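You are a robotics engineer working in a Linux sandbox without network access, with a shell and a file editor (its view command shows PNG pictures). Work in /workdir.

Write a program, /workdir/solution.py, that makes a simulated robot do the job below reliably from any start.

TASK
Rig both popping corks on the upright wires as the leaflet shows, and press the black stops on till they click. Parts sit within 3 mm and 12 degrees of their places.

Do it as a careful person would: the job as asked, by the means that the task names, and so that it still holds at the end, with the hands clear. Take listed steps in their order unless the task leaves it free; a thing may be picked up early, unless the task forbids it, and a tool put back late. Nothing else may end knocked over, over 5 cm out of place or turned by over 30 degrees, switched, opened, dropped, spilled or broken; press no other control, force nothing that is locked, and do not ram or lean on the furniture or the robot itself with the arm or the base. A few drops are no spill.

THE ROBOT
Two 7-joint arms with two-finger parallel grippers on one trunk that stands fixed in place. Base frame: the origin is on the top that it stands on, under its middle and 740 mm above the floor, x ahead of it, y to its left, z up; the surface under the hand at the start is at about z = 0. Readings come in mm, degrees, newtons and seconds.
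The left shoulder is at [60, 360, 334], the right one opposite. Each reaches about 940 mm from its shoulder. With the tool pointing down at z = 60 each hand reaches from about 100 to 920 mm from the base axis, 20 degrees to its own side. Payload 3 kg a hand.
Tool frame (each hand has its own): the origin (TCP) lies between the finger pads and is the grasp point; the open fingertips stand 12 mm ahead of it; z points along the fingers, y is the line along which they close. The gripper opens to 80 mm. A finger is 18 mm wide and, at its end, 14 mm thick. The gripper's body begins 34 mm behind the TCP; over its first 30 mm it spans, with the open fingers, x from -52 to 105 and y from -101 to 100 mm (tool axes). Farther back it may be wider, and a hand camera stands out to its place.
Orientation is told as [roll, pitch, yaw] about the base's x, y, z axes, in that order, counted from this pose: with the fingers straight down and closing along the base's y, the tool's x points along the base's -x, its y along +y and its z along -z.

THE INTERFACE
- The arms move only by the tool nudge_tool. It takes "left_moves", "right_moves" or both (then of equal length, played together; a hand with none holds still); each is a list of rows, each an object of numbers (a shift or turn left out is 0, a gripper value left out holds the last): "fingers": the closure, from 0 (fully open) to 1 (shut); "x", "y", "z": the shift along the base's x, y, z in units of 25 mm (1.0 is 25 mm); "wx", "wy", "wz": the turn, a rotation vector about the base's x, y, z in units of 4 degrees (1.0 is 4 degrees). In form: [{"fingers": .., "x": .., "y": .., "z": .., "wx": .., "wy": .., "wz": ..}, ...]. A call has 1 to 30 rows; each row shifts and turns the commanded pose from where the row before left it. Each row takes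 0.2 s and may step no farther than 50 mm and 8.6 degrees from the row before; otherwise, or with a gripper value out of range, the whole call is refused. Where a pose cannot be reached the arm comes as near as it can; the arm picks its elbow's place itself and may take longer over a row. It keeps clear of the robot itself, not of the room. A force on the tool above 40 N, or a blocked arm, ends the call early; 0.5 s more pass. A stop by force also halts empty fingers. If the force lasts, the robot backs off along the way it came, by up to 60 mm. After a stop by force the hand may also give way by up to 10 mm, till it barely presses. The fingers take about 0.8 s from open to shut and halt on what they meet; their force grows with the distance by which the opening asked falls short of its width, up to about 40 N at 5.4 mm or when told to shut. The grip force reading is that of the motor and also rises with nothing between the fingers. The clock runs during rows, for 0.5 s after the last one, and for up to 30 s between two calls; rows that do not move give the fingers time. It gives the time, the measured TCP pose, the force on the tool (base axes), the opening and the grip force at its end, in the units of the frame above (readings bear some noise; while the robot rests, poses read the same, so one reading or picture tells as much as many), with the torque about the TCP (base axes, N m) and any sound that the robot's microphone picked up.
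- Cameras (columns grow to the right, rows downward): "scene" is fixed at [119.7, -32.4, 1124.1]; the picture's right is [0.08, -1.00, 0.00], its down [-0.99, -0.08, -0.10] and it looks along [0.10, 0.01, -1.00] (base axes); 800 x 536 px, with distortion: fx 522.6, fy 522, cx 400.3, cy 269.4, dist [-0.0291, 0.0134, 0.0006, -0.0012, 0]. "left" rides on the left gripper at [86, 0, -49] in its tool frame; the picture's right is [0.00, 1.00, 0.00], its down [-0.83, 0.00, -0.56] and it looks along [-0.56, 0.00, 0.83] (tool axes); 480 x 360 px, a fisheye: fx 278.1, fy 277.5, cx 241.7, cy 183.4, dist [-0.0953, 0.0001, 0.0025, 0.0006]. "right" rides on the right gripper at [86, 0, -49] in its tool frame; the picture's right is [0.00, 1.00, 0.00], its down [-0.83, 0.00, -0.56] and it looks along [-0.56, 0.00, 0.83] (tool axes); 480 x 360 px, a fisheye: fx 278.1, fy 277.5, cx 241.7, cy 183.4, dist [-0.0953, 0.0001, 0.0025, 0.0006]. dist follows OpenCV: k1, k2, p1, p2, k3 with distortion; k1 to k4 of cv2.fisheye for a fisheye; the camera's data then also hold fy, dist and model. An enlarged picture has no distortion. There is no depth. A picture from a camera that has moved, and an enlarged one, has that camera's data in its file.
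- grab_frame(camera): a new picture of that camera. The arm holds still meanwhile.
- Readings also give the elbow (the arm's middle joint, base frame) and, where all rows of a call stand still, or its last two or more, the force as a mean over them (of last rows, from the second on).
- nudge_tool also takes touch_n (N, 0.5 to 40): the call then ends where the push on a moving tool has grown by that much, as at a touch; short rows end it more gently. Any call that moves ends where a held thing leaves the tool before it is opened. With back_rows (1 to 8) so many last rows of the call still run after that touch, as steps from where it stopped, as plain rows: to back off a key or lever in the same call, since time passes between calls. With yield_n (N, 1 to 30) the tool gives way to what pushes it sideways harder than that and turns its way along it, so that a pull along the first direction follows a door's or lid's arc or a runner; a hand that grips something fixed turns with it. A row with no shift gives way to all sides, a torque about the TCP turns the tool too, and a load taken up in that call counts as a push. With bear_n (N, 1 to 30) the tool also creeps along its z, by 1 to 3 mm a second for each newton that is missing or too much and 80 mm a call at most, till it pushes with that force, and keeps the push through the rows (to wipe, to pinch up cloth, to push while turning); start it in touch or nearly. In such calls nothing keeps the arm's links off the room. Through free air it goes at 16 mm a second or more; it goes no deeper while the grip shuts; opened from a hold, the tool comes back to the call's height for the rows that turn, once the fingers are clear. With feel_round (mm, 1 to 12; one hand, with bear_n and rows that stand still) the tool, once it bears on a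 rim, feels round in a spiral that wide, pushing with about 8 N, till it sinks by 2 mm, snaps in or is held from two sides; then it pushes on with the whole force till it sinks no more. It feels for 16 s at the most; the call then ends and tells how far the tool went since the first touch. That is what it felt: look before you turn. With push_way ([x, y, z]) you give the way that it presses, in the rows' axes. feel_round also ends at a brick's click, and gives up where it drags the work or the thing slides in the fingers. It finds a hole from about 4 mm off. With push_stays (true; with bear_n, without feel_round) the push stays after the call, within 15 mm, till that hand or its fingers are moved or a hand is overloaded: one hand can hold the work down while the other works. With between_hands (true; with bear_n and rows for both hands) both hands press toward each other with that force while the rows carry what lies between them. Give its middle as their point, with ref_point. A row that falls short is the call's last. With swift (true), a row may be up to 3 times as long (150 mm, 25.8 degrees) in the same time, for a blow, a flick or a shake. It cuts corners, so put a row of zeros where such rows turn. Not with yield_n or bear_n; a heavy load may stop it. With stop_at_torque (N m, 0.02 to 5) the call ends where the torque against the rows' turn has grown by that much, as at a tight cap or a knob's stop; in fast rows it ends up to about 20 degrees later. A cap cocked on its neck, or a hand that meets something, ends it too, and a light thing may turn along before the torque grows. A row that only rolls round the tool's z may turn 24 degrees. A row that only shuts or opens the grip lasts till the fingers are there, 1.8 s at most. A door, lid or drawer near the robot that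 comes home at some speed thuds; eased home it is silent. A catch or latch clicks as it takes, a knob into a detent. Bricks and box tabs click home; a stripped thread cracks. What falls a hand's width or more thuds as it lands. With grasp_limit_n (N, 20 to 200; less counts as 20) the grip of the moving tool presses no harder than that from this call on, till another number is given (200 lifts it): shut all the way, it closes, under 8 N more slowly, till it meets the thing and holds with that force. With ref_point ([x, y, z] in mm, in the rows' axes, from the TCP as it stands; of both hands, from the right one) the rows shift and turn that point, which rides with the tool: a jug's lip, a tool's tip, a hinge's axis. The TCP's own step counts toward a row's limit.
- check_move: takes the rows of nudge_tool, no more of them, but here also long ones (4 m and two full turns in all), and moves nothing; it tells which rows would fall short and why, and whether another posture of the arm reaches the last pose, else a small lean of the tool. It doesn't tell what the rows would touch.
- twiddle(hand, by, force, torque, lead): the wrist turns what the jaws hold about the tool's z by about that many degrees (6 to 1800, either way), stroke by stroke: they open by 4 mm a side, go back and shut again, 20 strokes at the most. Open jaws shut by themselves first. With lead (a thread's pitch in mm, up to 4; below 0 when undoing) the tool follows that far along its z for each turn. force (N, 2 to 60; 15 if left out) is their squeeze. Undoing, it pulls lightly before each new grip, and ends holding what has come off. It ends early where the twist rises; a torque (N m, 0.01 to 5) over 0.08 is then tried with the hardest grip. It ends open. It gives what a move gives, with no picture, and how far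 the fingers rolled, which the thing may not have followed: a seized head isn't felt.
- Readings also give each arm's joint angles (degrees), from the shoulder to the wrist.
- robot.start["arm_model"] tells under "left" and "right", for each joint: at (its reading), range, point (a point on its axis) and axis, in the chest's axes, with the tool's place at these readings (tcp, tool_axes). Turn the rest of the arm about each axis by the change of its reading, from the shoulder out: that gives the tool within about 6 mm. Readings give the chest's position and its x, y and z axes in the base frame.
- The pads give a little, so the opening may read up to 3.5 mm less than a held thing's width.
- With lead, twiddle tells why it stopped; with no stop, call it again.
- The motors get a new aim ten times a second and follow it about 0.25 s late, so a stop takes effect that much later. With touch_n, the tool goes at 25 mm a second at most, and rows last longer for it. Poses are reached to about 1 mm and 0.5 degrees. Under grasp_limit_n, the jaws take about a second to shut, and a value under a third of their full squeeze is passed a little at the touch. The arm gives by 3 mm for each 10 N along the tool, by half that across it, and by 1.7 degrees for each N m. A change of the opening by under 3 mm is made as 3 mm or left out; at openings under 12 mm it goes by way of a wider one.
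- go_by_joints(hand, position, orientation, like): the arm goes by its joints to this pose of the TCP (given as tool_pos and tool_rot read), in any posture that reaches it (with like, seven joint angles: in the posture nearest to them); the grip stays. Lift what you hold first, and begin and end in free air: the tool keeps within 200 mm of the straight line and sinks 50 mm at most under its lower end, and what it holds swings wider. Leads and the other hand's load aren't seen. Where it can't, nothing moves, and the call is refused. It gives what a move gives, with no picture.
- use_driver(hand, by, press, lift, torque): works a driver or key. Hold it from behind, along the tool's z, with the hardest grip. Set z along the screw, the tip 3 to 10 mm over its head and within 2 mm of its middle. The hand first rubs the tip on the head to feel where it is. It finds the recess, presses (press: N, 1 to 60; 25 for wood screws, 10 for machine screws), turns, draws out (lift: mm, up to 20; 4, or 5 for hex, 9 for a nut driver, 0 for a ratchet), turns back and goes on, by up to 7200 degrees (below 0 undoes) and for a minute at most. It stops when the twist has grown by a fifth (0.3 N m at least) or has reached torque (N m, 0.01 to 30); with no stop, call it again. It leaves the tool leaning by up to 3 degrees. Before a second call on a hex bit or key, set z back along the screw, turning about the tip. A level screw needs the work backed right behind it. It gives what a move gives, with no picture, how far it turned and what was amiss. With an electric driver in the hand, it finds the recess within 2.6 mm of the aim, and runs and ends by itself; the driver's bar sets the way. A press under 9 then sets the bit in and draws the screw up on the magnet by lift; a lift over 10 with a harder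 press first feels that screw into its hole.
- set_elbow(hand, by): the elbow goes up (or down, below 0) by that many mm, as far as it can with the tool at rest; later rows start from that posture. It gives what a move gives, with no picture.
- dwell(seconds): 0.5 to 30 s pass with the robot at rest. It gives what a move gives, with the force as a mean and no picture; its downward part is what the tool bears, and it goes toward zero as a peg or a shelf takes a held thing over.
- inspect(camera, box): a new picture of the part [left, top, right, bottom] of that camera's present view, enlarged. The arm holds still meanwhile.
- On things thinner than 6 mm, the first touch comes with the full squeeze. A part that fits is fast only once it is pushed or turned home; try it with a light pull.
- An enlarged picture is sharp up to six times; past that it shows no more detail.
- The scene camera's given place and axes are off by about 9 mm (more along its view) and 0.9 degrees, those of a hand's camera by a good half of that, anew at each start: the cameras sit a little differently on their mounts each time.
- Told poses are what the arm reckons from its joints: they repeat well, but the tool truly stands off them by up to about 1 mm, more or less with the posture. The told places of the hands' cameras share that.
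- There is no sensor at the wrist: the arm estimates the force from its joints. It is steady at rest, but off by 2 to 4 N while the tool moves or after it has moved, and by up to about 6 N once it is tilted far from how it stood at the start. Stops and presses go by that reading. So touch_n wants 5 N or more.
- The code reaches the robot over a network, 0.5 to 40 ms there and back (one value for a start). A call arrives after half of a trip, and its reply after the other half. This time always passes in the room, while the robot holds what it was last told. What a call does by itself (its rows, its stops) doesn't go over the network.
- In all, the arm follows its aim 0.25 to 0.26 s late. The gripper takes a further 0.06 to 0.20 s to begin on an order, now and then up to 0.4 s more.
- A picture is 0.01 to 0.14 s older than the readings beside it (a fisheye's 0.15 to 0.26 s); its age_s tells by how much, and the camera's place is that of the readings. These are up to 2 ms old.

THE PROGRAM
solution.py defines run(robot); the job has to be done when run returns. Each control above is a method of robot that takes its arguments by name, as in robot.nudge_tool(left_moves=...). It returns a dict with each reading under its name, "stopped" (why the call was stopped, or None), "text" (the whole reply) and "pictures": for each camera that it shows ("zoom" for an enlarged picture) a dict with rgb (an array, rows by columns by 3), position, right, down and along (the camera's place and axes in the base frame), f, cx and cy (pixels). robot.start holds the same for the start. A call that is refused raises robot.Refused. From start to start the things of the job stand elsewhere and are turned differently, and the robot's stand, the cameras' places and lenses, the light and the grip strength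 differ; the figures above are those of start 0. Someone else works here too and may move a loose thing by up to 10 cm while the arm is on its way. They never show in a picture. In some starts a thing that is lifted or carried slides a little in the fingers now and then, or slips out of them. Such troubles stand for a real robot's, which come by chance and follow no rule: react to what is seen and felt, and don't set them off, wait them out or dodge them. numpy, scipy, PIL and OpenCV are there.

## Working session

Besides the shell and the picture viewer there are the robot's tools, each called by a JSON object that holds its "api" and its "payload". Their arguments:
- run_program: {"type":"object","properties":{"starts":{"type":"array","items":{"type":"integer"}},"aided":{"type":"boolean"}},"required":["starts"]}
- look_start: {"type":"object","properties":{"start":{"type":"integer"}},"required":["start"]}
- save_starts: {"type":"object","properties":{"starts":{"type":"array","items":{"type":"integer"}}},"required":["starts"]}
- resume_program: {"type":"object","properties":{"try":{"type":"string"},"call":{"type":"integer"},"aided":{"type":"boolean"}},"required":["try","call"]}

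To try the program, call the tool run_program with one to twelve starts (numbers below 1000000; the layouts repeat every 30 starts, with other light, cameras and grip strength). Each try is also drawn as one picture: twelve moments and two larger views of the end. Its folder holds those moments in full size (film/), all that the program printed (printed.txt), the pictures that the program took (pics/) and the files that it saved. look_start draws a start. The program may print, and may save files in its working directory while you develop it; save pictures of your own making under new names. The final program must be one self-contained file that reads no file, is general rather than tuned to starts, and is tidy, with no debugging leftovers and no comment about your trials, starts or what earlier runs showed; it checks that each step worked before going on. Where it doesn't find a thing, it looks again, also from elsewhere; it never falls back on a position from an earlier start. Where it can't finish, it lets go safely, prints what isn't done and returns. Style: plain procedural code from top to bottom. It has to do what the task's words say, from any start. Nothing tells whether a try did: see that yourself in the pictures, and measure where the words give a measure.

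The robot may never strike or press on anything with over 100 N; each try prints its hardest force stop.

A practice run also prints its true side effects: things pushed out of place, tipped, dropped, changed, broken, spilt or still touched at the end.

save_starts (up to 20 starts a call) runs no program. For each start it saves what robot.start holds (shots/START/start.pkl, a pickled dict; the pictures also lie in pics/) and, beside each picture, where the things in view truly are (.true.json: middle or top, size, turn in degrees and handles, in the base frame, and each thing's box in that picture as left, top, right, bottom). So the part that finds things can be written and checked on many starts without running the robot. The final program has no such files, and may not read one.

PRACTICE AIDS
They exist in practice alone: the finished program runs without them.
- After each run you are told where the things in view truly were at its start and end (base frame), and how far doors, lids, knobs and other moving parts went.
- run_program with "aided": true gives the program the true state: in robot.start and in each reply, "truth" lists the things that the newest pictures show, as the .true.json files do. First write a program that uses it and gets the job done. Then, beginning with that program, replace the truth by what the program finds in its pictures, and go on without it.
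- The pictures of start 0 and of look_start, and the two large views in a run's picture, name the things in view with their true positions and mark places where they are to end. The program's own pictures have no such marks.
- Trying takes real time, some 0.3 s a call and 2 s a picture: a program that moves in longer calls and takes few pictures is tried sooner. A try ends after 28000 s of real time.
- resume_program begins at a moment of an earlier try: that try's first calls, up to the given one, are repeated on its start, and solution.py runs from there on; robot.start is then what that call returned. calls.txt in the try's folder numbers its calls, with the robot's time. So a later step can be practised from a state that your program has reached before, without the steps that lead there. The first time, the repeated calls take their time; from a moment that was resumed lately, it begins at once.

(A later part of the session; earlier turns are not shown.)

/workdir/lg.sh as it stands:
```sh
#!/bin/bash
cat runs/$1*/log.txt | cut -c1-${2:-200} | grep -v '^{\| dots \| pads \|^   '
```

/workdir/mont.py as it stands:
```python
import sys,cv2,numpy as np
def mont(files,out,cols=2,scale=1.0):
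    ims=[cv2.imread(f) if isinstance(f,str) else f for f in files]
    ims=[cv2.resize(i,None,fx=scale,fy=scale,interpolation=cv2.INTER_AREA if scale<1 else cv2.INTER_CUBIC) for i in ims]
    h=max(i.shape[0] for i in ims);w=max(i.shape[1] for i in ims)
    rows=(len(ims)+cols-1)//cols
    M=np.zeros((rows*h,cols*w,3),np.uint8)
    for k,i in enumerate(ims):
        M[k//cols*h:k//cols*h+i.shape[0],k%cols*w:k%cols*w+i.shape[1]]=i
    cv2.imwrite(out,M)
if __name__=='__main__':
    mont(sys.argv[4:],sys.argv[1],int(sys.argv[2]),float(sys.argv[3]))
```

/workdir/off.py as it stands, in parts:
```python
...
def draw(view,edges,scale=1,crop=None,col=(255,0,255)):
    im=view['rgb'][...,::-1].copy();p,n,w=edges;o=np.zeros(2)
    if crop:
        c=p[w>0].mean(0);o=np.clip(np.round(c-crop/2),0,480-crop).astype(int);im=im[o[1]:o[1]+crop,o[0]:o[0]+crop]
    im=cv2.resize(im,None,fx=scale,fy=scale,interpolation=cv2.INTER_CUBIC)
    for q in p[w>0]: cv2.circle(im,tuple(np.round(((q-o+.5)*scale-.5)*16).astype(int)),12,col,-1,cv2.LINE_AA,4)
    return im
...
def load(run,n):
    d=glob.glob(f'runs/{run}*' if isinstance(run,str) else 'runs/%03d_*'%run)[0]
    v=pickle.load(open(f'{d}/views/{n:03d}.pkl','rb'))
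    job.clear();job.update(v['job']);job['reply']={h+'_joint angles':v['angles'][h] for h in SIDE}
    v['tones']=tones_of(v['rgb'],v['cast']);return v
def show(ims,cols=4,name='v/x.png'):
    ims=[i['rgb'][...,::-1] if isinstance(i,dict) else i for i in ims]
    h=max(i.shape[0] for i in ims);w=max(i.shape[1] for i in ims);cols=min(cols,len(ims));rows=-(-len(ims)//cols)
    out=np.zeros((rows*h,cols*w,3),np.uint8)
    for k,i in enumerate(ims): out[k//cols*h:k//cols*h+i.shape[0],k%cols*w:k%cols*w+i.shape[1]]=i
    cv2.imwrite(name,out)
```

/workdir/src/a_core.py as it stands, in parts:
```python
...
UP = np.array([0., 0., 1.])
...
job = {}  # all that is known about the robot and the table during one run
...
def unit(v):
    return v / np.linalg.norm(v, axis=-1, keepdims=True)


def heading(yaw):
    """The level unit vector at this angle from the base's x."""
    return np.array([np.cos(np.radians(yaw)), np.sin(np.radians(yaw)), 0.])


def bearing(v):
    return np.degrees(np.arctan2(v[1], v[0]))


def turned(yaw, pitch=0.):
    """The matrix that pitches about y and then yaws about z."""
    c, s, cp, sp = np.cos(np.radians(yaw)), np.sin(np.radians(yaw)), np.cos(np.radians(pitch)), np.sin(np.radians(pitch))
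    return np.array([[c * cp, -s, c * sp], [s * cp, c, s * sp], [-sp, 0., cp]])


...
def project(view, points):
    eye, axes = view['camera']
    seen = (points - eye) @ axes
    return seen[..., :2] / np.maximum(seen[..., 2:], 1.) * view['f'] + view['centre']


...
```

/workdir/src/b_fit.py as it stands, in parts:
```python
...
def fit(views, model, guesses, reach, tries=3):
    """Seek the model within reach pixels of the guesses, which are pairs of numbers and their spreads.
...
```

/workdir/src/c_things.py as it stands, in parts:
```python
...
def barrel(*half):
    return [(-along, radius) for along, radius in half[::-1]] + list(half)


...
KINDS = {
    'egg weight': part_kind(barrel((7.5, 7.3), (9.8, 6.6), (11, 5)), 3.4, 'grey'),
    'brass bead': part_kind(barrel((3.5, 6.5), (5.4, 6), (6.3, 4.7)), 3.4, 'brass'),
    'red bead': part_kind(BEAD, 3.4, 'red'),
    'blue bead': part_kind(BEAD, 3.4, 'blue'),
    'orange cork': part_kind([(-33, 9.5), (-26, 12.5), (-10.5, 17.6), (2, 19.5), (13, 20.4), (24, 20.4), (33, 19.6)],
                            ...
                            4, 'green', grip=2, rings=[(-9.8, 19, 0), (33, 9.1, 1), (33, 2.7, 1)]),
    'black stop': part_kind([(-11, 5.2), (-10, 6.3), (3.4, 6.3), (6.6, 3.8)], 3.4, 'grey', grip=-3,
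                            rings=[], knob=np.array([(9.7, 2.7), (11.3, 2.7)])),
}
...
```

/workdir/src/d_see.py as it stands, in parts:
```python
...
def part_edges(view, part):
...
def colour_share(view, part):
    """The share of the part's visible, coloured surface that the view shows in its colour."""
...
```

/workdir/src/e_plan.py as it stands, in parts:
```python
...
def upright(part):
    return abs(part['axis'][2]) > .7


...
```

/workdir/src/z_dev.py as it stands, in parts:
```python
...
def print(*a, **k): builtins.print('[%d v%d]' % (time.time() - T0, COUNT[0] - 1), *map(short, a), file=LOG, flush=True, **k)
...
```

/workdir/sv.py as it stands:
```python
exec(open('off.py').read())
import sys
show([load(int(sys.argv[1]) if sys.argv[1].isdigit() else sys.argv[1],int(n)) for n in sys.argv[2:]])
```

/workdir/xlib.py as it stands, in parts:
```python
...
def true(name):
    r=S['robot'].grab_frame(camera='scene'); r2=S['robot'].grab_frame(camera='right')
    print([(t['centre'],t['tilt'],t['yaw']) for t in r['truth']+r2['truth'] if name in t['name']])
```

```bash
cd /workdir && ./lg.sh 013 | sed 's/egg weight/egg/g; s/ bead//g; s/black stop/stop/g; s/  */ /g'
```

```text
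[34 v22] stand? 1.02 [393.87 -10.21 -0.53]
[41 v26] turn right [ 0.13 0.58 -0.53 389.81 -9.49 0.01] 0.16
[50 v30] turn left [ 0.22 -0.56 -0.09 389.89 -10.24 0.02] 0.14
[61 v30]
[389.89 -10.24 0.02]
[576.11 69.39 5. ]
([380. 224. -1.] [ 380. -244. 1.])
[61 v30] ===== egg
[69 v32] glance left {egg [253.32 245.18 11.01] [ 0. -0. 1.] 1.15} {egg [252.69 245.22 11.02] [ 0. -0. 1.] 0.70}
[71 v32] grasp {left [252.69 245.22 16.21 -15. 40. ] 0 14.60 26.06 {egg [-3.33 0. 3.97] [ 0.64 0. -0.77] 0.70} 6.15}
[73 v33] hover {egg [254.48 245.42 11.18] [-0. -0. 1.] 0.95}
[76 v33] approach [-0.28 0.08 -0.11] None
[77 v33] grip 14.00 (-0.50 -0.80 -0.10)
[80 v34] held {egg [-3.38 -0. 3.59] [ 0.64 -0. -0.77] 0.95} {egg [-0.94 -0.01 1.99] [ 0.64 0. -0.77] 0.92}
[80 v34] way -15 40.00
[86 v36] wire 0.78 [0.06 0.07 0. ]
[87 v37] held {egg [-0.94 -0.01 1.99] [ 0.64 0. -0.77] 0.92} {egg [-0.49 -0.02 1.65] [ 0.64 0. -0.76] 0.86}
[93 v37] lower [389.72 40.02 168.72] None (-1.90 -0.20 1.00) None
[93 v37] let go thud
[96 v38] sits egg 0.94 [-0.26 -0.05 1.17]
[96 v38] ===== egg
[100 v40] glance left {egg [514.64 165.94 11. ] [ 0. -0. 1.] 0.87} {egg [514.45 166.06 11.02] [-0. -0. 1.] 0.72}
[101 v40] grasp {left [514.45 166.06 13.3 -15. 0. ] 0 14.60 26.06 {egg [0. 0. 2.28] [ 0. -0. -1.] 0.72} -5.85}
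[105 v41] hover {egg [516. 165.79 11.16] [-0. -0. 1.] 0.51}
[108 v41] approach [0.4 0.11 0.5 ] None
[108 v41] grip 14.00 (0.40 1.20 0.30)
[112 v42] held {egg [ 0.36 -0.21 2.64] [ 0. -0. -1.] 0.51} {egg [2.01 0.03 1.67] [-0. -0. -1.] 0.66}
[112 v42] way -15 -0.23
[119 v44] wire 0.94 [ 0.26 -0.14 -0. ]
[120 v45] held {egg [2.01 0.03 1.67] [-0. -0. -1.] 0.66} {egg [2.57 0.03 1.24] [ 0. -0. -1.] 0.76}
[127 v45] lower [389.39 -60.12 168.28] None (-3.20 -1.60 2.10) None
[128 v45] let go thud
[133 v46] sits egg 0.95 [0.02 0.6 2.52]
[133 v46] ===== brass
[136 v48] glance right {brass [ 329.26 -108.5 6.3 ] [-0. -0. 1.] 1.23} {brass [ 330.37 -108.51 6.24] [-0. 0. 1.] 1.20}
[137 v48] grasp {right [ 330.37 -108.51 13.3 30. 0. ] 0 13.00 24.30 {brass [0. 0. 7.06] [ 0. 0. -1.] 1.20} -4.04}
[141 v49] hover {brass [ 330.26 -108.54 6.5 ] [-0.71 0.71 -0. ] 0.00}
[141 v49] The brass: it is no longer in its place.
[144 v51] glance right {brass [ 330.37 -108.51 6.24] [-0. 0. 1.] 1.20} {brass [345.57 -88.3 6.64] [-0.07 1. 0.01] 0.04}
[147 v53] glance right {brass [ 330.37 -108.51 6.24] [-0. 0. 1.] 1.20} {brass [347.37 -99.68 6.64] [-0.87 0.49 -0. ] 0.01}
[151 v55] glance right {brass [299.57 -56.74 6.29] [-0. -0. 1.] 1.20} {brass [299.64 -56.78 6.25] [-0. -0. 1.] 1.21}
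[152 v55] grasp {right [299.64 -56.78 13.3 30. 0. ] 0 13.00 24.30 {brass [0. 0. 7.05] [ 0. 0. -1.] 1.21} -1.97}
[155 v56] hover {brass [300.15 -57.41 6.72] [0. 0. 1.] 1.18}
[159 v56] approach [1.05 0.01 0.2 ] None
[159 v56] grip 12.10 (-0.50 -0.60 1.00)
[163 v57] held {brass [0.91 0.52 6.78] [-0. -0. -1.] 1.18} {brass [1.5 0.01 6.8 ] [-0.01 -0.01 -1. ] 1.08}
[163 v57] way 15 -0.78
[169 v59] wire 0.86 [0.43 0.52 0. ]
[170 v60] held {brass [1.5 0.01 6.8 ] [-0.01 -0.01 -1. ] 1.08} {brass [ 1.69 -0.02 6.66] [-0.01 -0. -1. ] 1.09}
[176 v60] lower [390.11 40.25 173.73] None (1.20 0.60 -1.10) None
[177 v60] let go thud
[182 v61] sits brass 1.08 [-0.33 -0.79 2.75]
[182 v61] ===== brass
[186 v63] glance right {brass [ 362.1 -430.89 6.3 ] [-0. -0. 1.] 1.23} {brass [ 362.57 -430.54 6.25] [-0. 0. 1.] 1.20}
[188 v63] grasp {right [ 362.57 -430.54 13.3 195. 0. ] 0 13.00 24.30 {brass [0. 0. 7.05] [-0. -0. -1.] 1.20} -0.75}
[193 v64] hover {brass [ 362.24 -430.68 6.85] [-0. 0. 1.] 1.17}
[196 v64] approach [-0.24 0.38 -0.1 ] None
[197 v64] grip 12.10 (1.20 -0.90 2.90)
[201 v65] held {brass [0.13 0.43 6.35] [-0. -0. -1.] 1.17} {brass [-0.43 -0.07 6.75] [-0.03 -0. -1. ] 1.08}
[201 v65] way 15 -1.89
[210 v67] wire 0.84 [ 0.59 0.52 -0. ]
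[211 v68] held {brass [-0.43 -0.07 6.75] [-0.03 -0. -1. ] 1.08} {brass [ 0.27 -0.04 6.21] [-0. 0. -1.] 1.11}
[216 v68] lower [390.56 -59.5 189.29] stopped in row 4 (right hand): the force on the tool changed by as much as was asked; the commanded pose now lies on the row's line, as far along as the tool got
[218 v69] held {brass [ 0.27 -0.04 6.21] [-0. 0. -1.] 1.11} {brass [ 0.44 -0.01 6.22] [-0.04 0. -1. ] 1.02}
[224 v69] lower [390.47 -59.82 189.67] stopped in row 3 (right hand): the force on the tool changed by as much as was asked; the commanded pose now lies on the row's line, as far along as the tool got
[226 v70] held {brass [ 0.44 -0.01 6.22] [-0.04 0. -1. ] 1.02} {brass [ 0.34 -0.05 6.26] [-0.05 0. -1. ] 1.01}
[230 v70] lower [393. -58.84 192.23] stopped in row 3 (right hand): the force on the tool changed by as much as was asked; the commanded pose now lies on the row's line, as far along as the tool got
[232 v71] held {brass [ 0.34 -0.05 6.26] [-0.05 0. -1. ] 1.01} {brass [-0.24 -0.01 6.78] [-0.13 -0. -0.99] 0.87}
[236 v71] lower [390.16 -60.2 179.42] stopped in row 6 (right hand): the force on the tool changed by as much as was asked; the commanded pose now lies on the row's line, as far along as the tool got
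[237 v71] let go thud
[240 v72] sits brass 1.07 [-0.1 0.41 2.28]
[240 v72] ===== orange cork
[243 v74] glance right {orange cork [ 547.56 -226.56 32.93] [-0. -0. 1.] 1.44} {orange cork [ 547.26 -227.07 32.93] [-0. 0. 1.] 1.42}
[245 v74] grasp {right [ 547.26 -227.07 51.93 15. 0. ] 0 40.80 54.88 {orange cork [-0. -0. 19.] [ 0. 0. -1.] 1.42} -5.85}
[247 v75] hover {orange cork [ 547.77 -226.85 34.51] [0. 0. 1.] 1.37}
[250 v75] approach [ 0.03 -0.05 -0.51] None
[251 v75] grip 38.60 (0.70 0.70 4.00)
[254 v76] held {orange cork [ 0.02 0.06 18.49] [-0. -0. -1.] 1.37} {orange cork [ 0.77 0.03 16.51] [-0.01 0. -1. ] 0.90}
[254 v76] way 15 -0.39
[262 v78] wire 0.84 [ 0.3 0.49 -0. ]
[262 v79] held {orange cork [ 0.77 0.03 16.51] [-0.01 0. -1. ] 0.90} {orange cork [ 0.74 0.01 16.58] [-0.01 0. -1. ] 0.95}
[271 v79] lower [390.64 40.46 128.52] None (2.50 -1.60 3.10) None
[272 v79] let go None
[277 v80] sits orange cork 1.14 [2.66 0.04 2.45]
[277 v80] ===== green cork
[281 v82] glance left {green cork [135.39 73.88 32.92] [0. 0. 1.] 1.23} {green cork [136.66 74.92 32.84] [-0. 0. 1.] 1.29}
[285 v82] grasp {left [137.92 74.2 38.82 -30. 20. ] 0 38.60 52.46 {green cork [-0.68 0. 6.12] [ 0.34 -0. -0.94] 1.29} 3.33}
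[288 v83] hover {green cork [137.32 74.3 32.78] [ 0. -0. 1.] 1.08}
[291 v83] approach [ 0.63 -0.28 -0.47] None
[292 v83] grip 35.90 (0.60 -1.20 0.50)
[297 v84] held {green cork [ 0.12 -0.07 5.92] [ 0.34 0. -0.94] 1.08} {green cork [-0.13 0.03 6.07] [ 0.34 -0.01 -0.94] 1.17}
[297 v84] way -15 20.14
[306 v86] wire 0.83 [0.07 0.07 0. ]
[307 v87] held {green cork [-0.13 0.03 6.07] [ 0.34 -0.01 -0.94] 1.17} {green cork [-0.27 0.01 6.22] [ 0.34 -0. -0.94] 1.13}
[315 v87] lower [390.13 -60.24 145.47] None (0.50 0.10 1.30) None
[316 v87] let go None
[321 v88] sits green cork 1.19 [ 1.45 1.05 -0.68]
[321 v88] ===== red
[324 v90] glance right {red [ 164.19 -229.08 6.99] [ 0. -0. 1.] 1.19} {red [ 164.34 -228.55 6.98] [-0. -0. 1.] 1.20}
[326 v90] grasp {right [ 164.34 -228.55 16.21 15. 40. ] 0 14.20 25.62 {red [-5.93 0. 7.07] [ 0.64 0. -0.77] 1.20} 6.15}
[329 v91] hover {red [ 164.2 -228.93 6.45] [-0. 0. 1.] 1.22}
[333 v91] approach [0.5 0.63 0.19] None
[333 v91] grip 12.50 (0.50 1.20 2.00)
[337 v92] held {red [-5.9 -0.48 8.03] [ 0.64 0. -0.77] 1.22} {red [-7.23 -0.01 8.17] [ 0.6 -0.01 -0.8 ] 0.99}
[337 v92] way 15 36.58
[344 v94] wire 1.04 [0.07 0.48 0. ]
[344 v95] held {red [-7.23 -0.01 8.17] [ 0.6 -0.01 -0.8 ] 0.99} {red [-7.62 -0.03 8.34] [ 0.59 -0. -0.81] 1.02}
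[351 v95] lower [390.26 40.33 173.07] None (2.10 0.40 4.20) None
[351 v95] let go None
[357 v96] sits red 0.99 [0.36 0.02 1.41]
[357 v96] ===== blue
[360 v98] glance left {blue [203.97 234.78 6.98] [0. 0. 1.] 1.21} {blue [204.47 234.57 6.96] [ 0. -0. 1.] 1.18}
[363 v98] grasp {left [204.47 234.57 16.21 -15. 40. ] 0 14.20 25.62 {blue [-5.94 0. 7.08] [ 0.64 0. -0.77] 1.18} 6.15}
[365 v99] hover {blue [205.97 234.96 6.69] [ 0. -0. 1.] 1.19}
[368 v99] approach [ 1.23 -0.66 0.59] None
[369 v99] grip 12.50 (0.10 -0.90 0.50)
[372 v100] held {blue [-5.46 0.31 8.62] [ 0.64 0. -0.77] 1.19} {blue [-5.57 0.01 8.69] [ 0.65 -0. -0.76] 1.06}
[373 v100] way -15 40.49
[381 v102] wire 0.88 [ 0.07 -0.26 -0. ]
[381 v103] held {blue [-5.57 0.01 8.69] [ 0.65 -0. -0.76] 1.06} {blue [-5.25 0.03 8.52] [ 0.64 0. -0.77] 1.06}
[388 v103] lower [389.47 -60.71 172.9 ] None (0.60 -1.30 1.40) None
[388 v103] let go None
[393 v104] sits blue 1.04 [0.08 0.18 0.72]
[393 v104] ===== stop
[396 v106] glance right {stop [248.68 17.94 6.65] [0.95 0.32 0. ] 0.79} {stop [248.79 18.33 6.67] [0.94 0.34 0.07] 0.82}
[398 v106] grasp {left [245.97 17.31 15.21 19.91 15. ] 0 12.60 23.86 {stop [-5.1 0. 7.47] [-0.95 -0. -0.33] 0.82} 5.00}
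[401 v107] hover {stop [249.45 17.57 7.43] [ 0.94 0.33 -0.06] 0.82}
[404 v107] approach [ 0.28 -0.48 0.79] None
[405 v107] grip 12.10 (1.50 -0.70 1.80)
[408 v108] held {stop [-5.01 0.54 7.53] [-0.98 0. -0.2 ] 0.82} {stop [-5.36 0. 8.07] [-0.9 -0.01 -0.44] 0.64}
[408 v108] way 15 -64.06
[415 v110] wire 0.95 [ 0.41 0.2 -0. ]
[415 v111] held {stop [-5.36 0. 8.07] [-0.9 -0.01 -0.44] 0.64} {stop [-4.03 0.06 6.91] [-0.46 -0. -0.89] 0.64}
[415 v111] The stop: it has turned in the fingers.
[417 v112] held {stop [-4.03 0.06 6.91] [-0.46 -0. -0.89] 0.64} {stop [-3.61 0.08 6.53] [-0.43 -0. -0.9 ] 0.65}
[418 v112] set down [ 280. 40. 19.49 -135. 15. ]
[427 v112] let go None
[431 v114] glance left {stop [278.6 40.96 13.26] [-0.46 -0.46 0.76] 0.65} {stop [275.3 42.54 6.18] [-0.72 -0.69 0.06] 0.76}
[435 v114] grasp {left [ 277.47 44.6 13.3 -136.4 0. ] 0 12.60 23.86 {stop [-3. 0. 7.12] [-1. 0. -0.06] 0.76} 1.71}
[438 v115] hover {stop [277.06 43.16 9.23] [-0.71 -0.71 -0.02] 0.74}
[441 v115] approach [-0.07 -0.39 0. ] None
[442 v115] grip 12.10 (-0.60 -0.20 1.40)
[445 v116] held {stop [-2.67 -0.22 4.07] [-1. 0. 0.02] 0.74} {stop [-2.76 0.06 5.19] [-1. -0. -0.03] 0.64}
[445 v116] The stop: it has to be taken anew to reach the wire.
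[447 v117] held {stop [-2.76 0.06 5.19] [-1. -0. -0.03] 0.64} {stop [-2.69 0.1 5.1 ] [-1. -0. -0.03] 0.64}
[447 v117] set down [280. 40. 13.3 -45. 0. ]
[454 v117] let go None
[458 v119] glance left {stop [282.13 38.87 8.39] [ 0.7 -0.71 0.02] 0.64} {stop [282.58 38.23 6.22] [ 0.7 -0.71 0.03] 0.86}
[460 v119] grasp {left [ 280.47 40.36 13.3 -225.34 0. ] 0 12.60 23.86 {stop [ 3. -0. 7.08] [ 1. 0. -0.03] 0.86} 11.18}
[465 v120] hover {stop [283.21 36.75 9.03] [ 0.7 -0.71 0.07] 0.78}
[468 v120] approach [-0.4 0.22 0.7 ] None
[468 v120] grip 12.10 (0.10 -0.50 0.20)
[472 v121] held {stop [ 3.43 -0.13 4.97] [ 1. 0. -0.07] 0.78} {stop [4.71 0.13 4.78] [ 1. 0.01 -0.06] 0.73}
[472 v121] way 60 86.42
[486 v123] wire 0.07 [-0.01 -0.63 0. ]
[486 v124] held {stop [4.71 0.13 4.78] [ 1. 0.01 -0.06] 0.73} {stop [4.69 0.06 5.05] [ 1. 0. -0.04] 0.71}
[492 v124] lower [389.42 39.14 193.98] stopped in row 3 (left hand): the force on the tool changed by as much as was asked; the commanded pose now lies on the row's line, as far along as the tool got
[494 v125] held {stop [4.69 0.06 5.05] [ 1. 0. -0.04] 0.71} {stop [4.87 0.07 4.82] [ 1. -0. -0.02] 0.73}
[501 v125] lower [390.89 40.75 186.29] stopped in row 5 (left hand): the force on the tool changed by as much as was asked; the commanded pose now lies on the row's line, as far along as the tool got
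[504 v126] lower [391.09 40.61 186.22] stopped in row 4 (left hand): the force on the tool changed by as much as was asked; the commanded pose now lies on the row's line, as far along as the tool got
[507 v127] lower [391. 40.55 185.03] stopped in row 6 (left hand): the force on the tool changed by as much as was asked; the commanded pose now lies on the row's line, as far along as the tool got
[509 v128] let go None
[513 v129] sits stop 0.86 [-0.13 0.28 2.49]
[513 v129] ===== stop
[560 v149] glance right {stop [ 520.13 -140.24 6.26] [ 0.08 1. -0.03] 0.71} {stop [ 520.37 -140.54 5.81] [ 0.07 1. -0. ] 0.79}
[563 v149] grasp {right [ 520.16 -143.54 16.15 -93.89 30. ] 0 12.60 23.86 {stop [-2.57 -0. 10.45] [0.87 0. 0.5 ] 0.79} 6.68}
[567 v150] hover {stop [ 520.13 -141.39 5.77] [ 0.06 0.99 -0.1 ] 0.80}
[571 v150] approach [ 0.06 -0.63 -0.25] None
[572 v150] grip 12.10 (1.50 -1.20 0.60)
[576 v151] held {stop [-1.94 -0.1 10.58] [0.81 0. 0.58] 0.80} {stop [-2.04 0.02 10.97] [ 0.69 -0.01 0.72] 0.77}
[576 v151] The stop: it has to be taken anew to reach the wire.
[578 v152] held {stop [-2.04 0.02 10.97] [ 0.69 -0.01 0.72] 0.77} {stop [-1.56 0.03 10.21] [0.89 0.01 0.46] 0.75}
[578 v152] set down [280. -80. 16.84 135. 30. ]
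[591 v152] let go None
[598 v154] glance right {stop [278.25 -84.24 9.17] [ 0.7 -0.71 0.04] 0.75} {stop [279.28 -83.23 9.2 ] [ 0.68 -0.72 0.14] 0.83}
[600 v154] grasp {right [277.25 -81.06 13.3 133.08 0. ] 0 12.60 23.86 {stop [2.97 0. 4.1 ] [ 0.99 -0. -0.14] 0.83} 0.15}
[604 v155] hover {stop [281.34 -84.45 9.54] [ 0.7 -0.7 0.12] 0.75}
[607 v155] approach [-0.14 -0.06 0.3 ] None
[608 v155] grip 12.10 (1.50 0.80 2.40)
[613 v156] held {stop [ 3.03 -0.14 4.06] [ 0.99 0. -0.12] 0.75} {stop [ 4.37 -0.01 4.93] [ 1. 0.01 -0.08] 0.66}
[613 v156] way -30 85.47
[626 v158] wire 0.00 [ 0.19 -0.55 0. ]
[627 v159] held {stop [ 4.37 -0.01 4.93] [ 1. 0.01 -0.08] 0.66} {stop [ 4.47 -0.01 5.04] [ 1. 0.01 -0.07] 0.73}
[633 v159] lower [390.66 -60.75 186.5 ] stopped in row 5 (right hand): the force on the tool changed by as much as was asked; the commanded pose now lies on the row's line, as far along as the tool go
[635 v160] lower [390.94 -60.83 185.02] stopped in row 4 (right hand): the force on the tool changed by as much as was asked; the commanded pose now lies on the row's line, as far along as the tool go
[637 v161] let go None
[641 v162] sits stop 0.87 [-0.17 0.22 1.75]
[643 v162] END 763.80
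```

View /workdir/runs/013_start0/film.png

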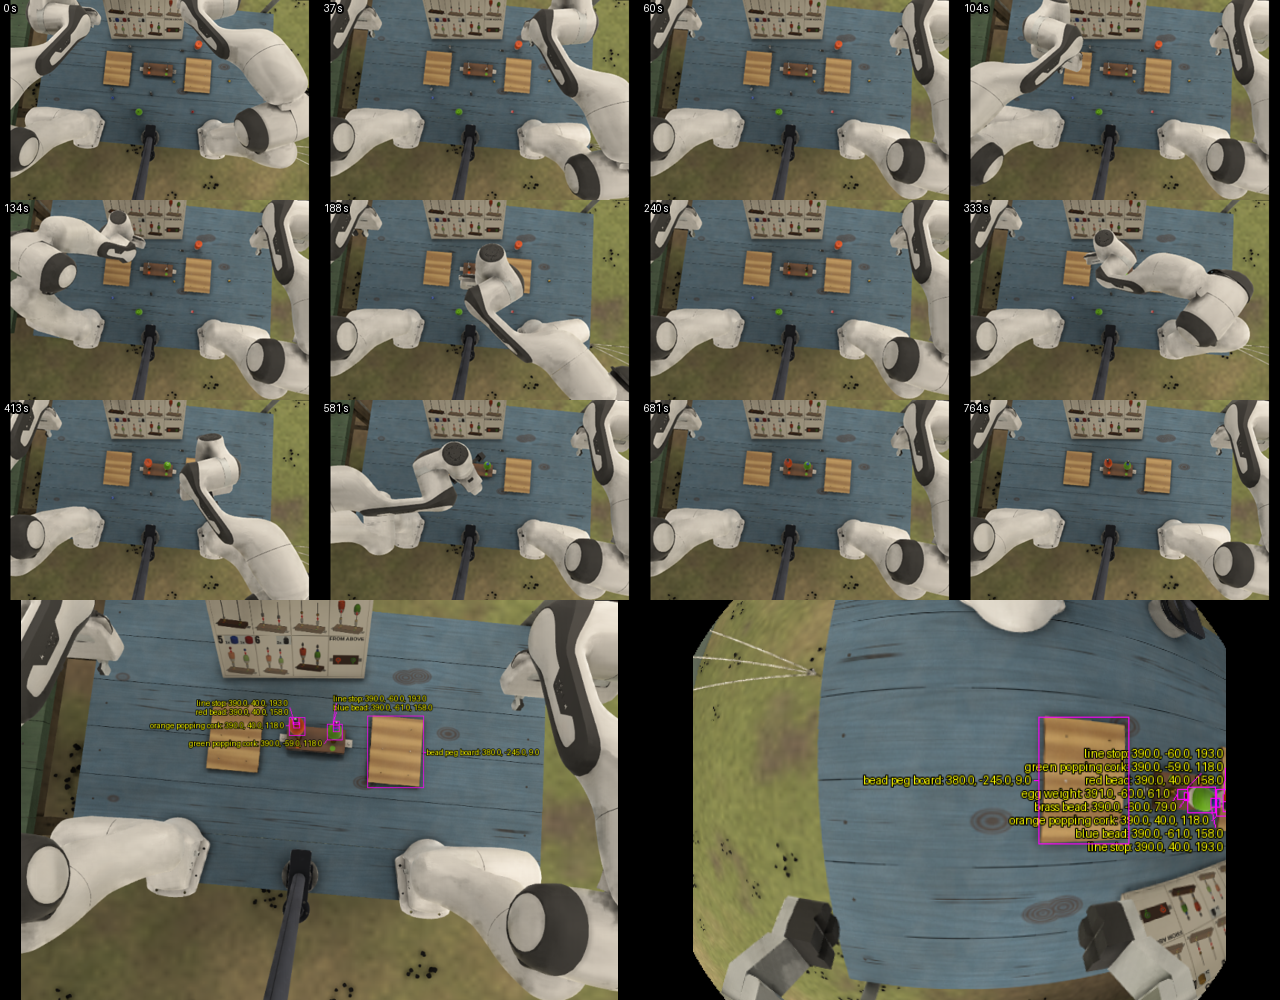

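```bash
cd /workdir && grep -h "lower" runs/013*/log.txt | sed 's/stopped in row.*tool got/TOUCH/' | tail -12; sed -i 's/| cut/| sed "s\/stopped in row.*tool got\/TOUCH\/; s\/egg weight\/egg\/g; s\/ bead\/\/g; s\/black stop\/stop\/g; s\/  *\/ \/g" | cut/' lg.sh; python sv.py 13 107 108 111 120 121 123 124 125 126 128 129 150
```

```text
[230 v70] lower [393.   -58.84 192.23] TOUCH (-0.20 -0.70 3.50) None
[236 v71] lower [390.16 -60.2  179.42] TOUCH (0.60 -1.40 0.60) None
[271 v79] lower [390.64  40.46 128.52] None (2.50 -1.60 3.10) None
[315 v87] lower [390.13 -60.24 145.47] None (0.50 0.10 1.30) None
[351 v95] lower [390.26  40.33 173.07] None (2.10 0.40 4.20) None
[388 v103] lower [389.47 -60.71 172.9 ] None (0.60 -1.30 1.40) None
[492 v124] lower [389.42  39.14 193.98] TOUCH (-1.90 1.20 3.10) None
[501 v125] lower [390.89  40.75 186.29] TOUCH (-1.60 2.70 3.80) None
[504 v126] lower [391.09  40.61 186.22] TOUCH (-1.80 2.90 4.90) None
[507 v127] lower [391.    40.55 185.03] TOUCH (-1.40 1.60 3.70) snap
[633 v159] lower [390.66 -60.75 186.5 ] TOUCH (-2.30 0.00 1.60) None
[635 v160] lower [390.94 -60.83 185.02] TOUCH (-1.70 0.50 -3.00) snap
```

View /workdir/v/x.png

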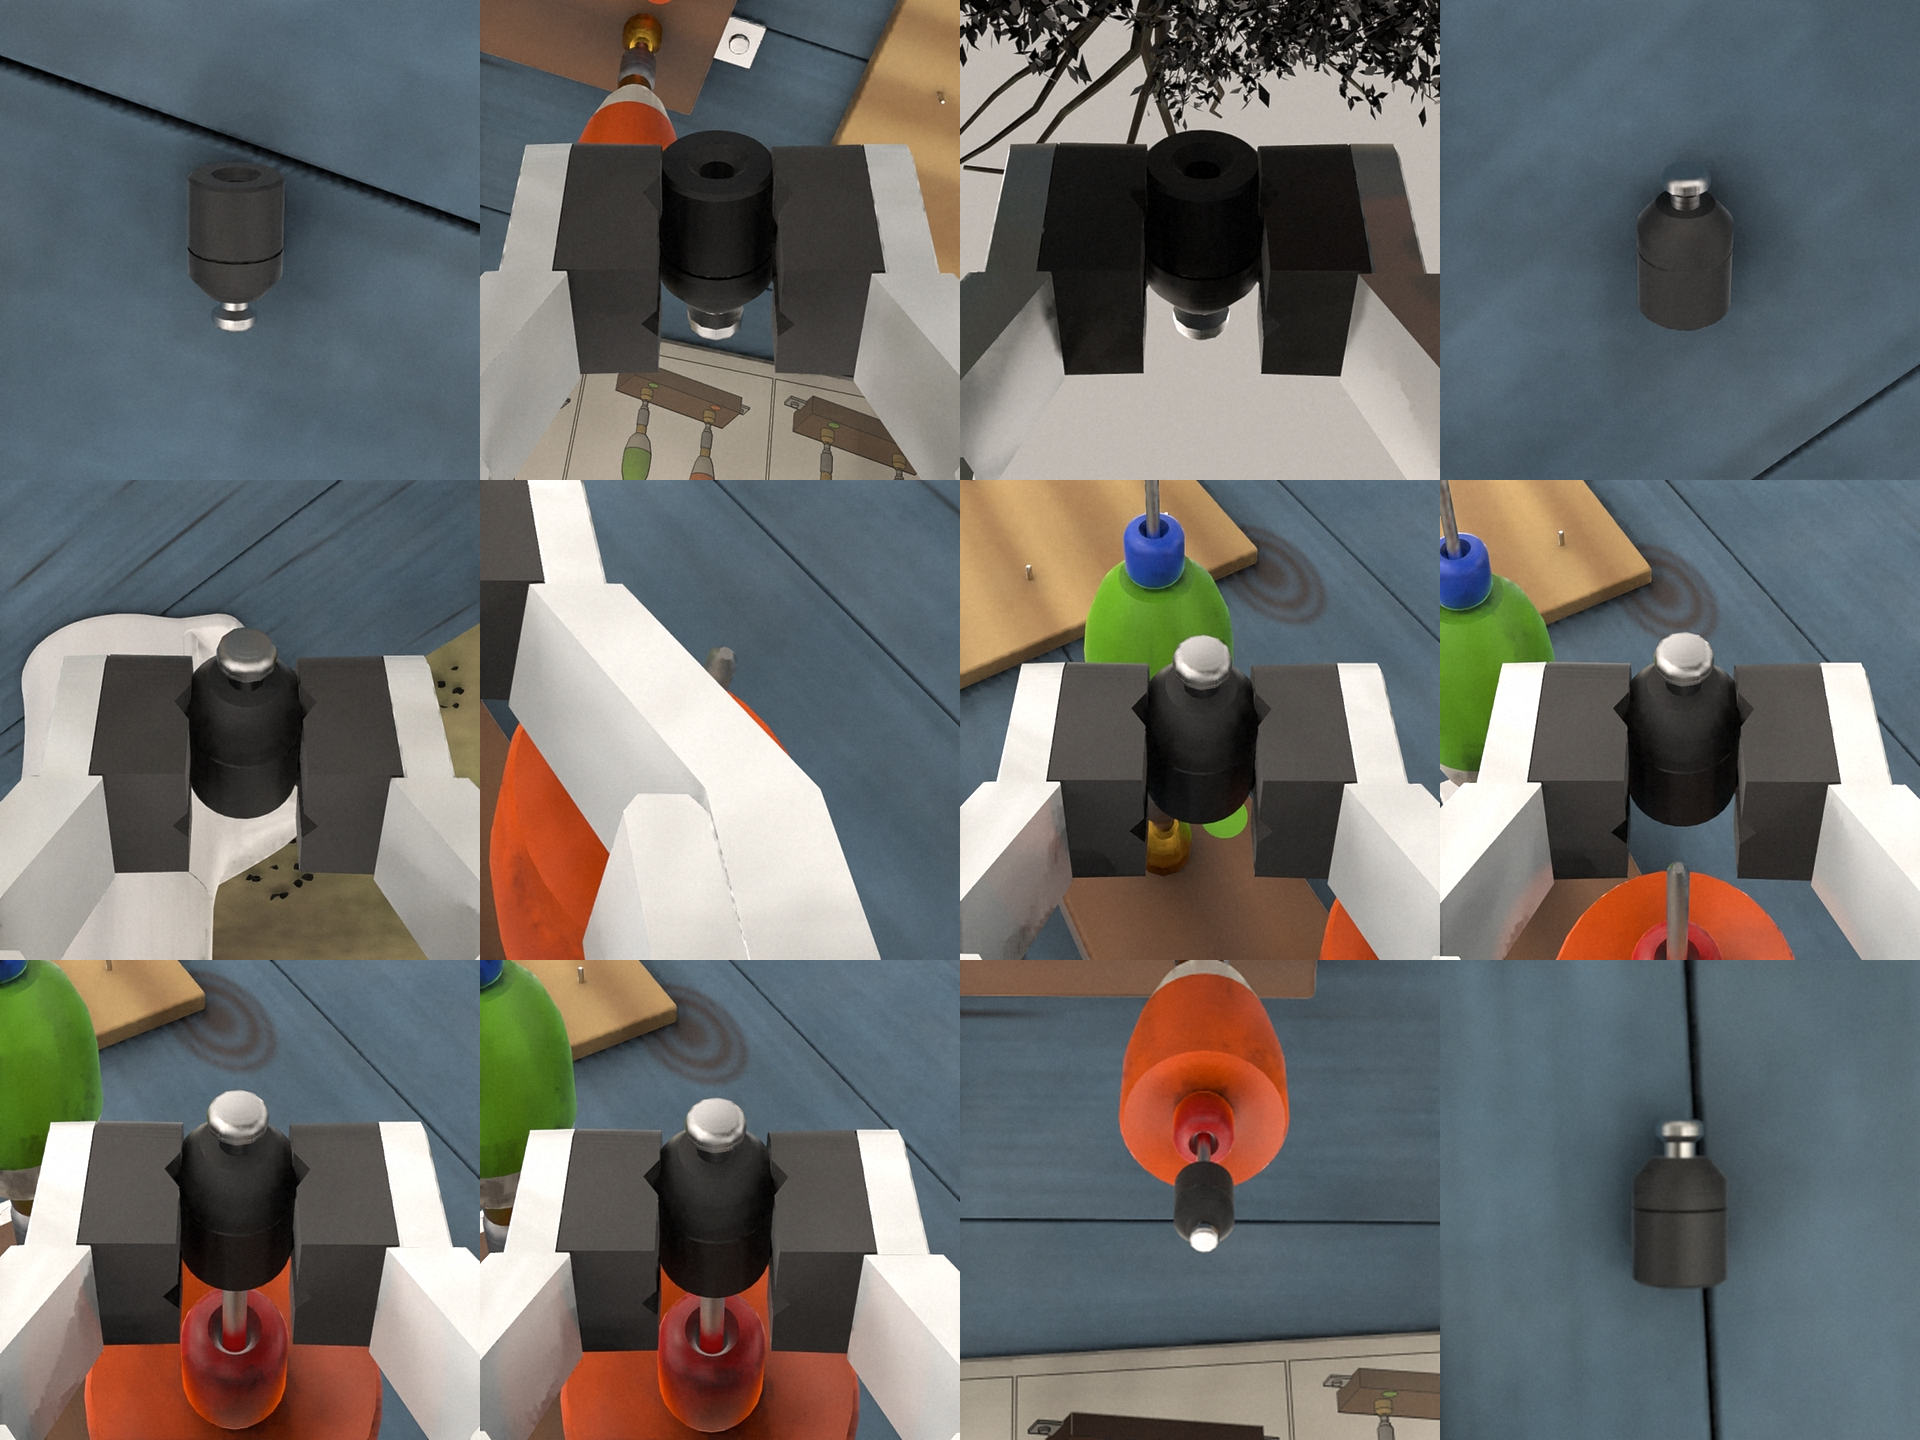

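```bash
cd /workdir && cat > t14.py <<'E'
exec(open('off.py').read())
import json
S={}
for s in range(30):
    for t in json.load(open(f'shots/{s}/pics/000_scene.true.json'))['things']:
        if 'board' not in t['name'] and 'leaf' not in t['name']: S.setdefault(t['name'],set()).add((tuple(t['size']),t['tilt'],t['foot_top_z'][1]-t['foot_top_z'][0],t['centre'][2]))
for k,v in S.items(): print(k,sorted(v)[:8])
def rect(v,mid,axis,half,ppm=24):
    # picture on the plane through the axis that faces the camera
    side=unit(np.cross(axis,v['camera'][0]-mid))
    a,b=np.meshgrid(np.arange(-10*ppm,10*ppm)/ppm,-np.arange(-half*ppm,half*ppm)/ppm)
    px=project(v,mid+a[...,None]*side+b[...,None]*axis).astype(np.float32)
    im=cv2.remap(v['rgb'][...,::-1],px,None,cv2.INTER_CUBIC);im=(255*(im/255)**.6).astype(np.uint8)
    for k in range(-10,11,2):
        cv2.line(im,((k+10)*ppm,0),((k+10)*ppm,12),(0,255,255));cv2.putText(im,str(k),((k+10)*ppm-5,24),0,.4,(0,255,255))
    for k in range(-half,half+1):
        cv2.line(im,(0,(half-k)*ppm),(40 if k%2==0 else 20,(half-k)*ppm),(0,255,255));cv2.putText(im,str(k),(44,(half-k)*ppm+4),0,.4,(0,255,255))
    print('view angle',np.degrees(np.arccos(unit(v['camera'][0]-mid)@axis)))
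    return im
ims=[rect(load(13,150),np.array([520.13,-141.39,6.3]),heading(86.5),14),rect(load(13,107),np.array([249.45,17.57,6.3]),heading(19.3),14),rect(load(13,41),np.array([516,165.8,11]),UP,14),rect(load(13,56),np.array([300.15,-57.4,6.5]),UP,14)]
show(ims)
E
python t14.py
```

```text
egg weight [((15.0, 15.0, 22.0), 0, 22.0, 11.0), ((15.0, 15.0, 22.0), 0, 22.0, 21.0), ((15.0, 15.0, 22.0), 90, 20.0, 7.0)]
brass bead [((14.0, 14.0, 13.0), 0, 13.0, 7.0), ((14.0, 14.0, 13.0), 0, 13.0, 17.0), ((14.0, 14.0, 13.0), 90, 18.0, 6.0), ((14.0, 14.0, 13.0), 180, 13.0, 7.0)]
orange popping cork [((40.0, 38.0, 66.0), 0, 66.0, 33.0), ((40.0, 38.0, 66.0), 0, 66.0, 43.0), ((40.0, 38.0, 66.0), 82, 58.0, 17.0)]
red bead [((14.0, 14.0, 14.0), 0, 14.0, 7.0), ((14.0, 14.0, 14.0), 0, 14.0, 17.0), ((14.0, 14.0, 14.0), 90, 19.0, 6.0)]
green popping cork [((38.0, 36.0, 66.0), 0, 66.0, 33.0), ((38.0, 36.0, 66.0), 0, 66.0, 43.0), ((38.0, 36.0, 66.0), 90, 36.0, 18.0), ((38.0, 36.0, 66.0), 90, 48.0, 18.0), ((38.0, 36.0, 66.0), 102, 60.0, 20.0)]
blue bead [((14.0, 14.0, 14.0), 0, 14.0, 7.0), ((14.0, 14.0, 14.0), 0, 14.0, 17.0), ((14.0, 14.0, 14.0), 90, 19.0, 6.0)]
line stop [((13.0, 13.0, 22.0), 89, 18.0, 6.0), ((13.0, 13.0, 22.0), 90, 13.0, 7.0), ((13.0, 13.0, 22.0), 90, 13.0, 17.0), ((13.0, 13.0, 22.0), 90, 19.0, 7.0)]
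view angle 84.88706232948698
view angle 110.42488322918051
view angle 35.964211547560105
view angle 36.062538851225234
```

View /workdir/v/x.png

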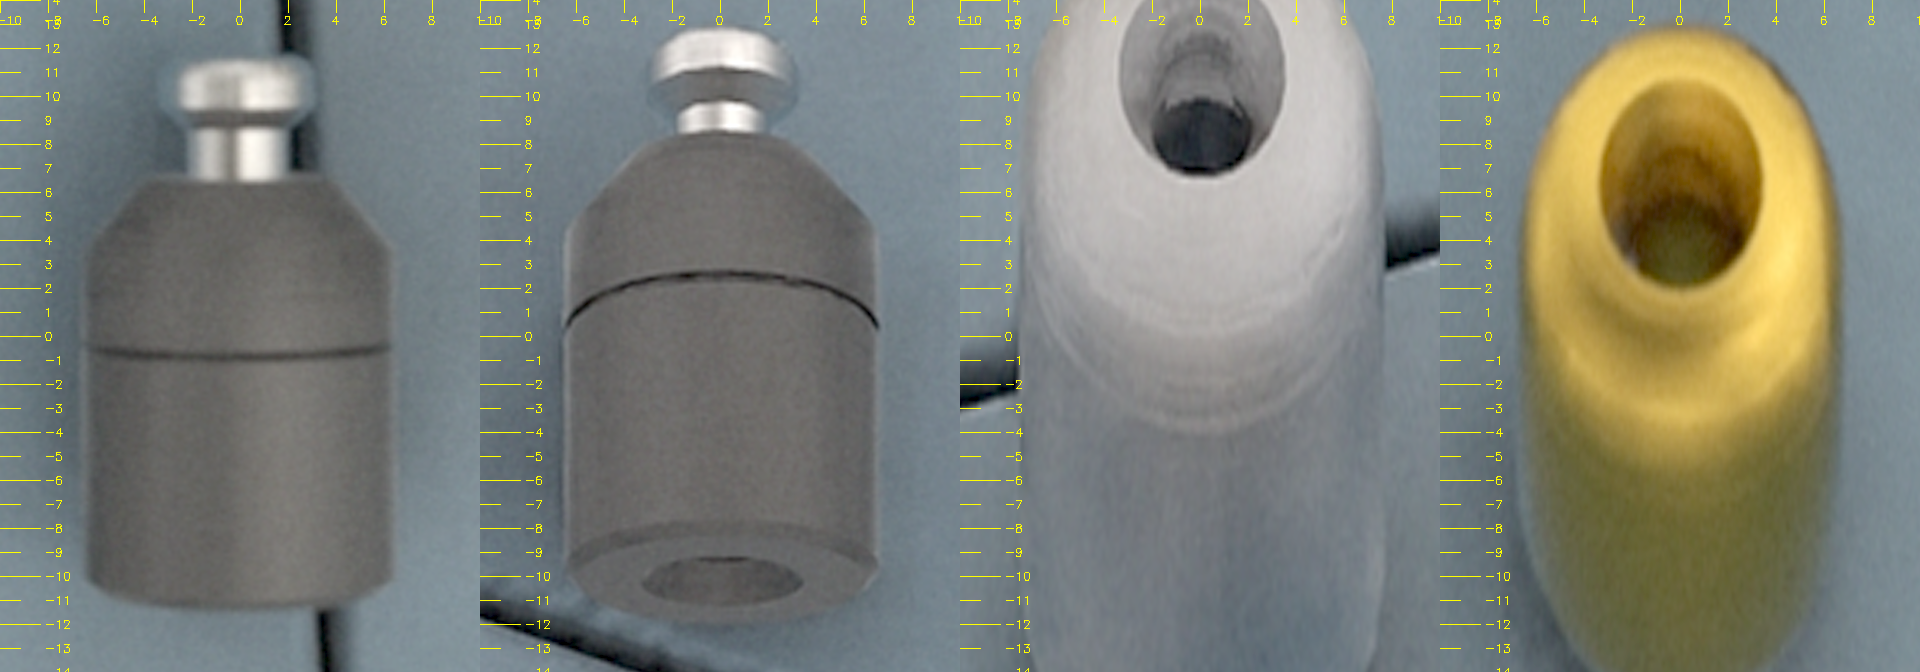

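```bash
cd /workdir && python - <<'E'
p='src/c_things.py';s=open(p).read()
s=s.replace("barrel((7.5, 7.3), (9.8, 6.6), (11, 5)), 3.4","barrel((7.5, 7.5), (9.8, 6.8), (11, 5.2)), 3.4")
s=s.replace("barrel((3.5, 6.5), (5.4, 6), (6.3, 4.7))","barrel((3.5, 6.7), (5.5, 6.1), (6.5, 4.7))")
s=s.replace("""[(-11, 5.2), (-10, 6.3), (3.4, 6.3), (6.6, 3.8)], 3.4, 'grey', grip=-3,
                            rings=[], knob=np.array([(9.7, 2.7), (11.3, 2.7)]))""","""[(-11, 5.4), (-10, 6.45), (3.4, 6.45), (6.5, 3.7)], 3.4, 'grey', grip=-3,
                            rings=[(-.1, 6.45, 0)], knob=np.array([(8.7, 2.4), (9.4, 3.15), (10.4, 3.15), (11, 2.5)]))""")
open(p,'w').write(s)
E
cat >> off.py <<'E'
def views_by(run,*names):
    d=glob.glob(f'runs/{run}*' if isinstance(run,str) else 'runs/%03d_*'%run)[0]
    for f in sorted(glob.glob(d+'/views/*.pkl')):
        n=int(f[-7:-4])
        if pickle.load(open(f,'rb'))['by'] in names: yield n,load(run,n)
def nearest(v): return min(job['parts'],key=lambda p:np.linalg.norm(p['middle']-v['point']))
E
cat > t15.py <<'E'
exec(open('off.py').read())
ims=[]
for n,v in views_by(13,'hover'):
    p=nearest(v)
    if n==49: continue
    shape=KINDS[p['kind']];up=upright(p)
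    f=lambda x: dict(p,middle=x[:3],axis=turned(*x[3:])[:,2])
    g=[*p['middle'][:2],shape['half'] if up else 6.45,0 if up else bearing(p['axis']),0 if up else 90]
    out=[]
    for sz in (.3,10):
        sc,x=fit([v],lambda v,x:part_edges(v,f(x)),[(g,[5,5,sz,.01 if up else 10,.01 if up else 1])],60)[0];out+=[round(sc,2),x-[0,0,g[2],0,0]]
        if sz<1: ims.append(draw(v,part_edges(v,f(x)),1.5,280 if 'cork' not in p['kind'] else 279))
    print(n,p['kind'],*out,round(colour_share(v,f(x)),2))
show(ims,5)
E
python t15.py
```

```text
33 egg weight 1.06 [254.34 245.36   0.05   0.    -0.  ] 1.06 [254.37 245.3    1.13  -0.     0.  ] 1.0
41 egg weight 0.71 [516.05 165.75   0.09  -0.    -0.  ] 0.85 [514.53 166.1    2.07   0.    -0.  ] 1.0
56 brass bead 1.18 [300.18 -57.39   0.    -0.     0.  ] 1.18 [300.15 -57.41   0.04  -0.     0.  ] 1.0
64 brass bead 1.17 [ 362.09 -430.7     0.01   -0.     -0.  ] 1.17 [ 362.16 -430.68    0.11   -0.     -0.  ] 1.0
75 orange cork 1.36 [ 548.38 -226.7     0.79    0.      0.  ] 1.36 [ 547.2  -227.      2.25    0.      0.  ] 1.0
83 green cork 1.08 [137.28  74.32  -0.11  -0.     0.  ] 1.07 [137.39  74.27  -0.5   -0.     0.  ] 1.0
91 red bead 1.22 [ 164.21 -228.94   -0.19    0.     -0.  ] 1.22 [ 164.16 -228.95   -2.56    0.      0.  ] 0.99
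99 blue bead 1.19 [205.98 234.95  -0.11  -0.     0.  ] 1.17 [205.89 235.    -1.63  -0.     0.  ] 1.0
107 black stop 0.9 [249.91  17.71   0.04  19.25  89.49] 0.89 [249.54  17.59   1.01  19.29  89.46] 1.0
115 black stop 0.74 [ 275.7    41.67    0.07 -134.04   89.73] 0.73 [ 276.53   42.61    1.78 -134.87   89.77] 1.0
120 black stop 0.72 [282.16  37.76   0.09 -44.92  90.2 ] 0.78 [282.97  37.03   1.65 -45.12  89.82] 0.95
150 black stop 0.75 [ 519.97 -141.11   -0.02   87.08   89.82] 0.77 [ 520.12 -141.3    -2.18   86.77   89.83] 1.0
155 black stop 0.68 [280.21 -82.93   0.   -44.39  89.84] 0.68 [280.21 -82.93   0.01 -44.4   89.83] 1.0
```

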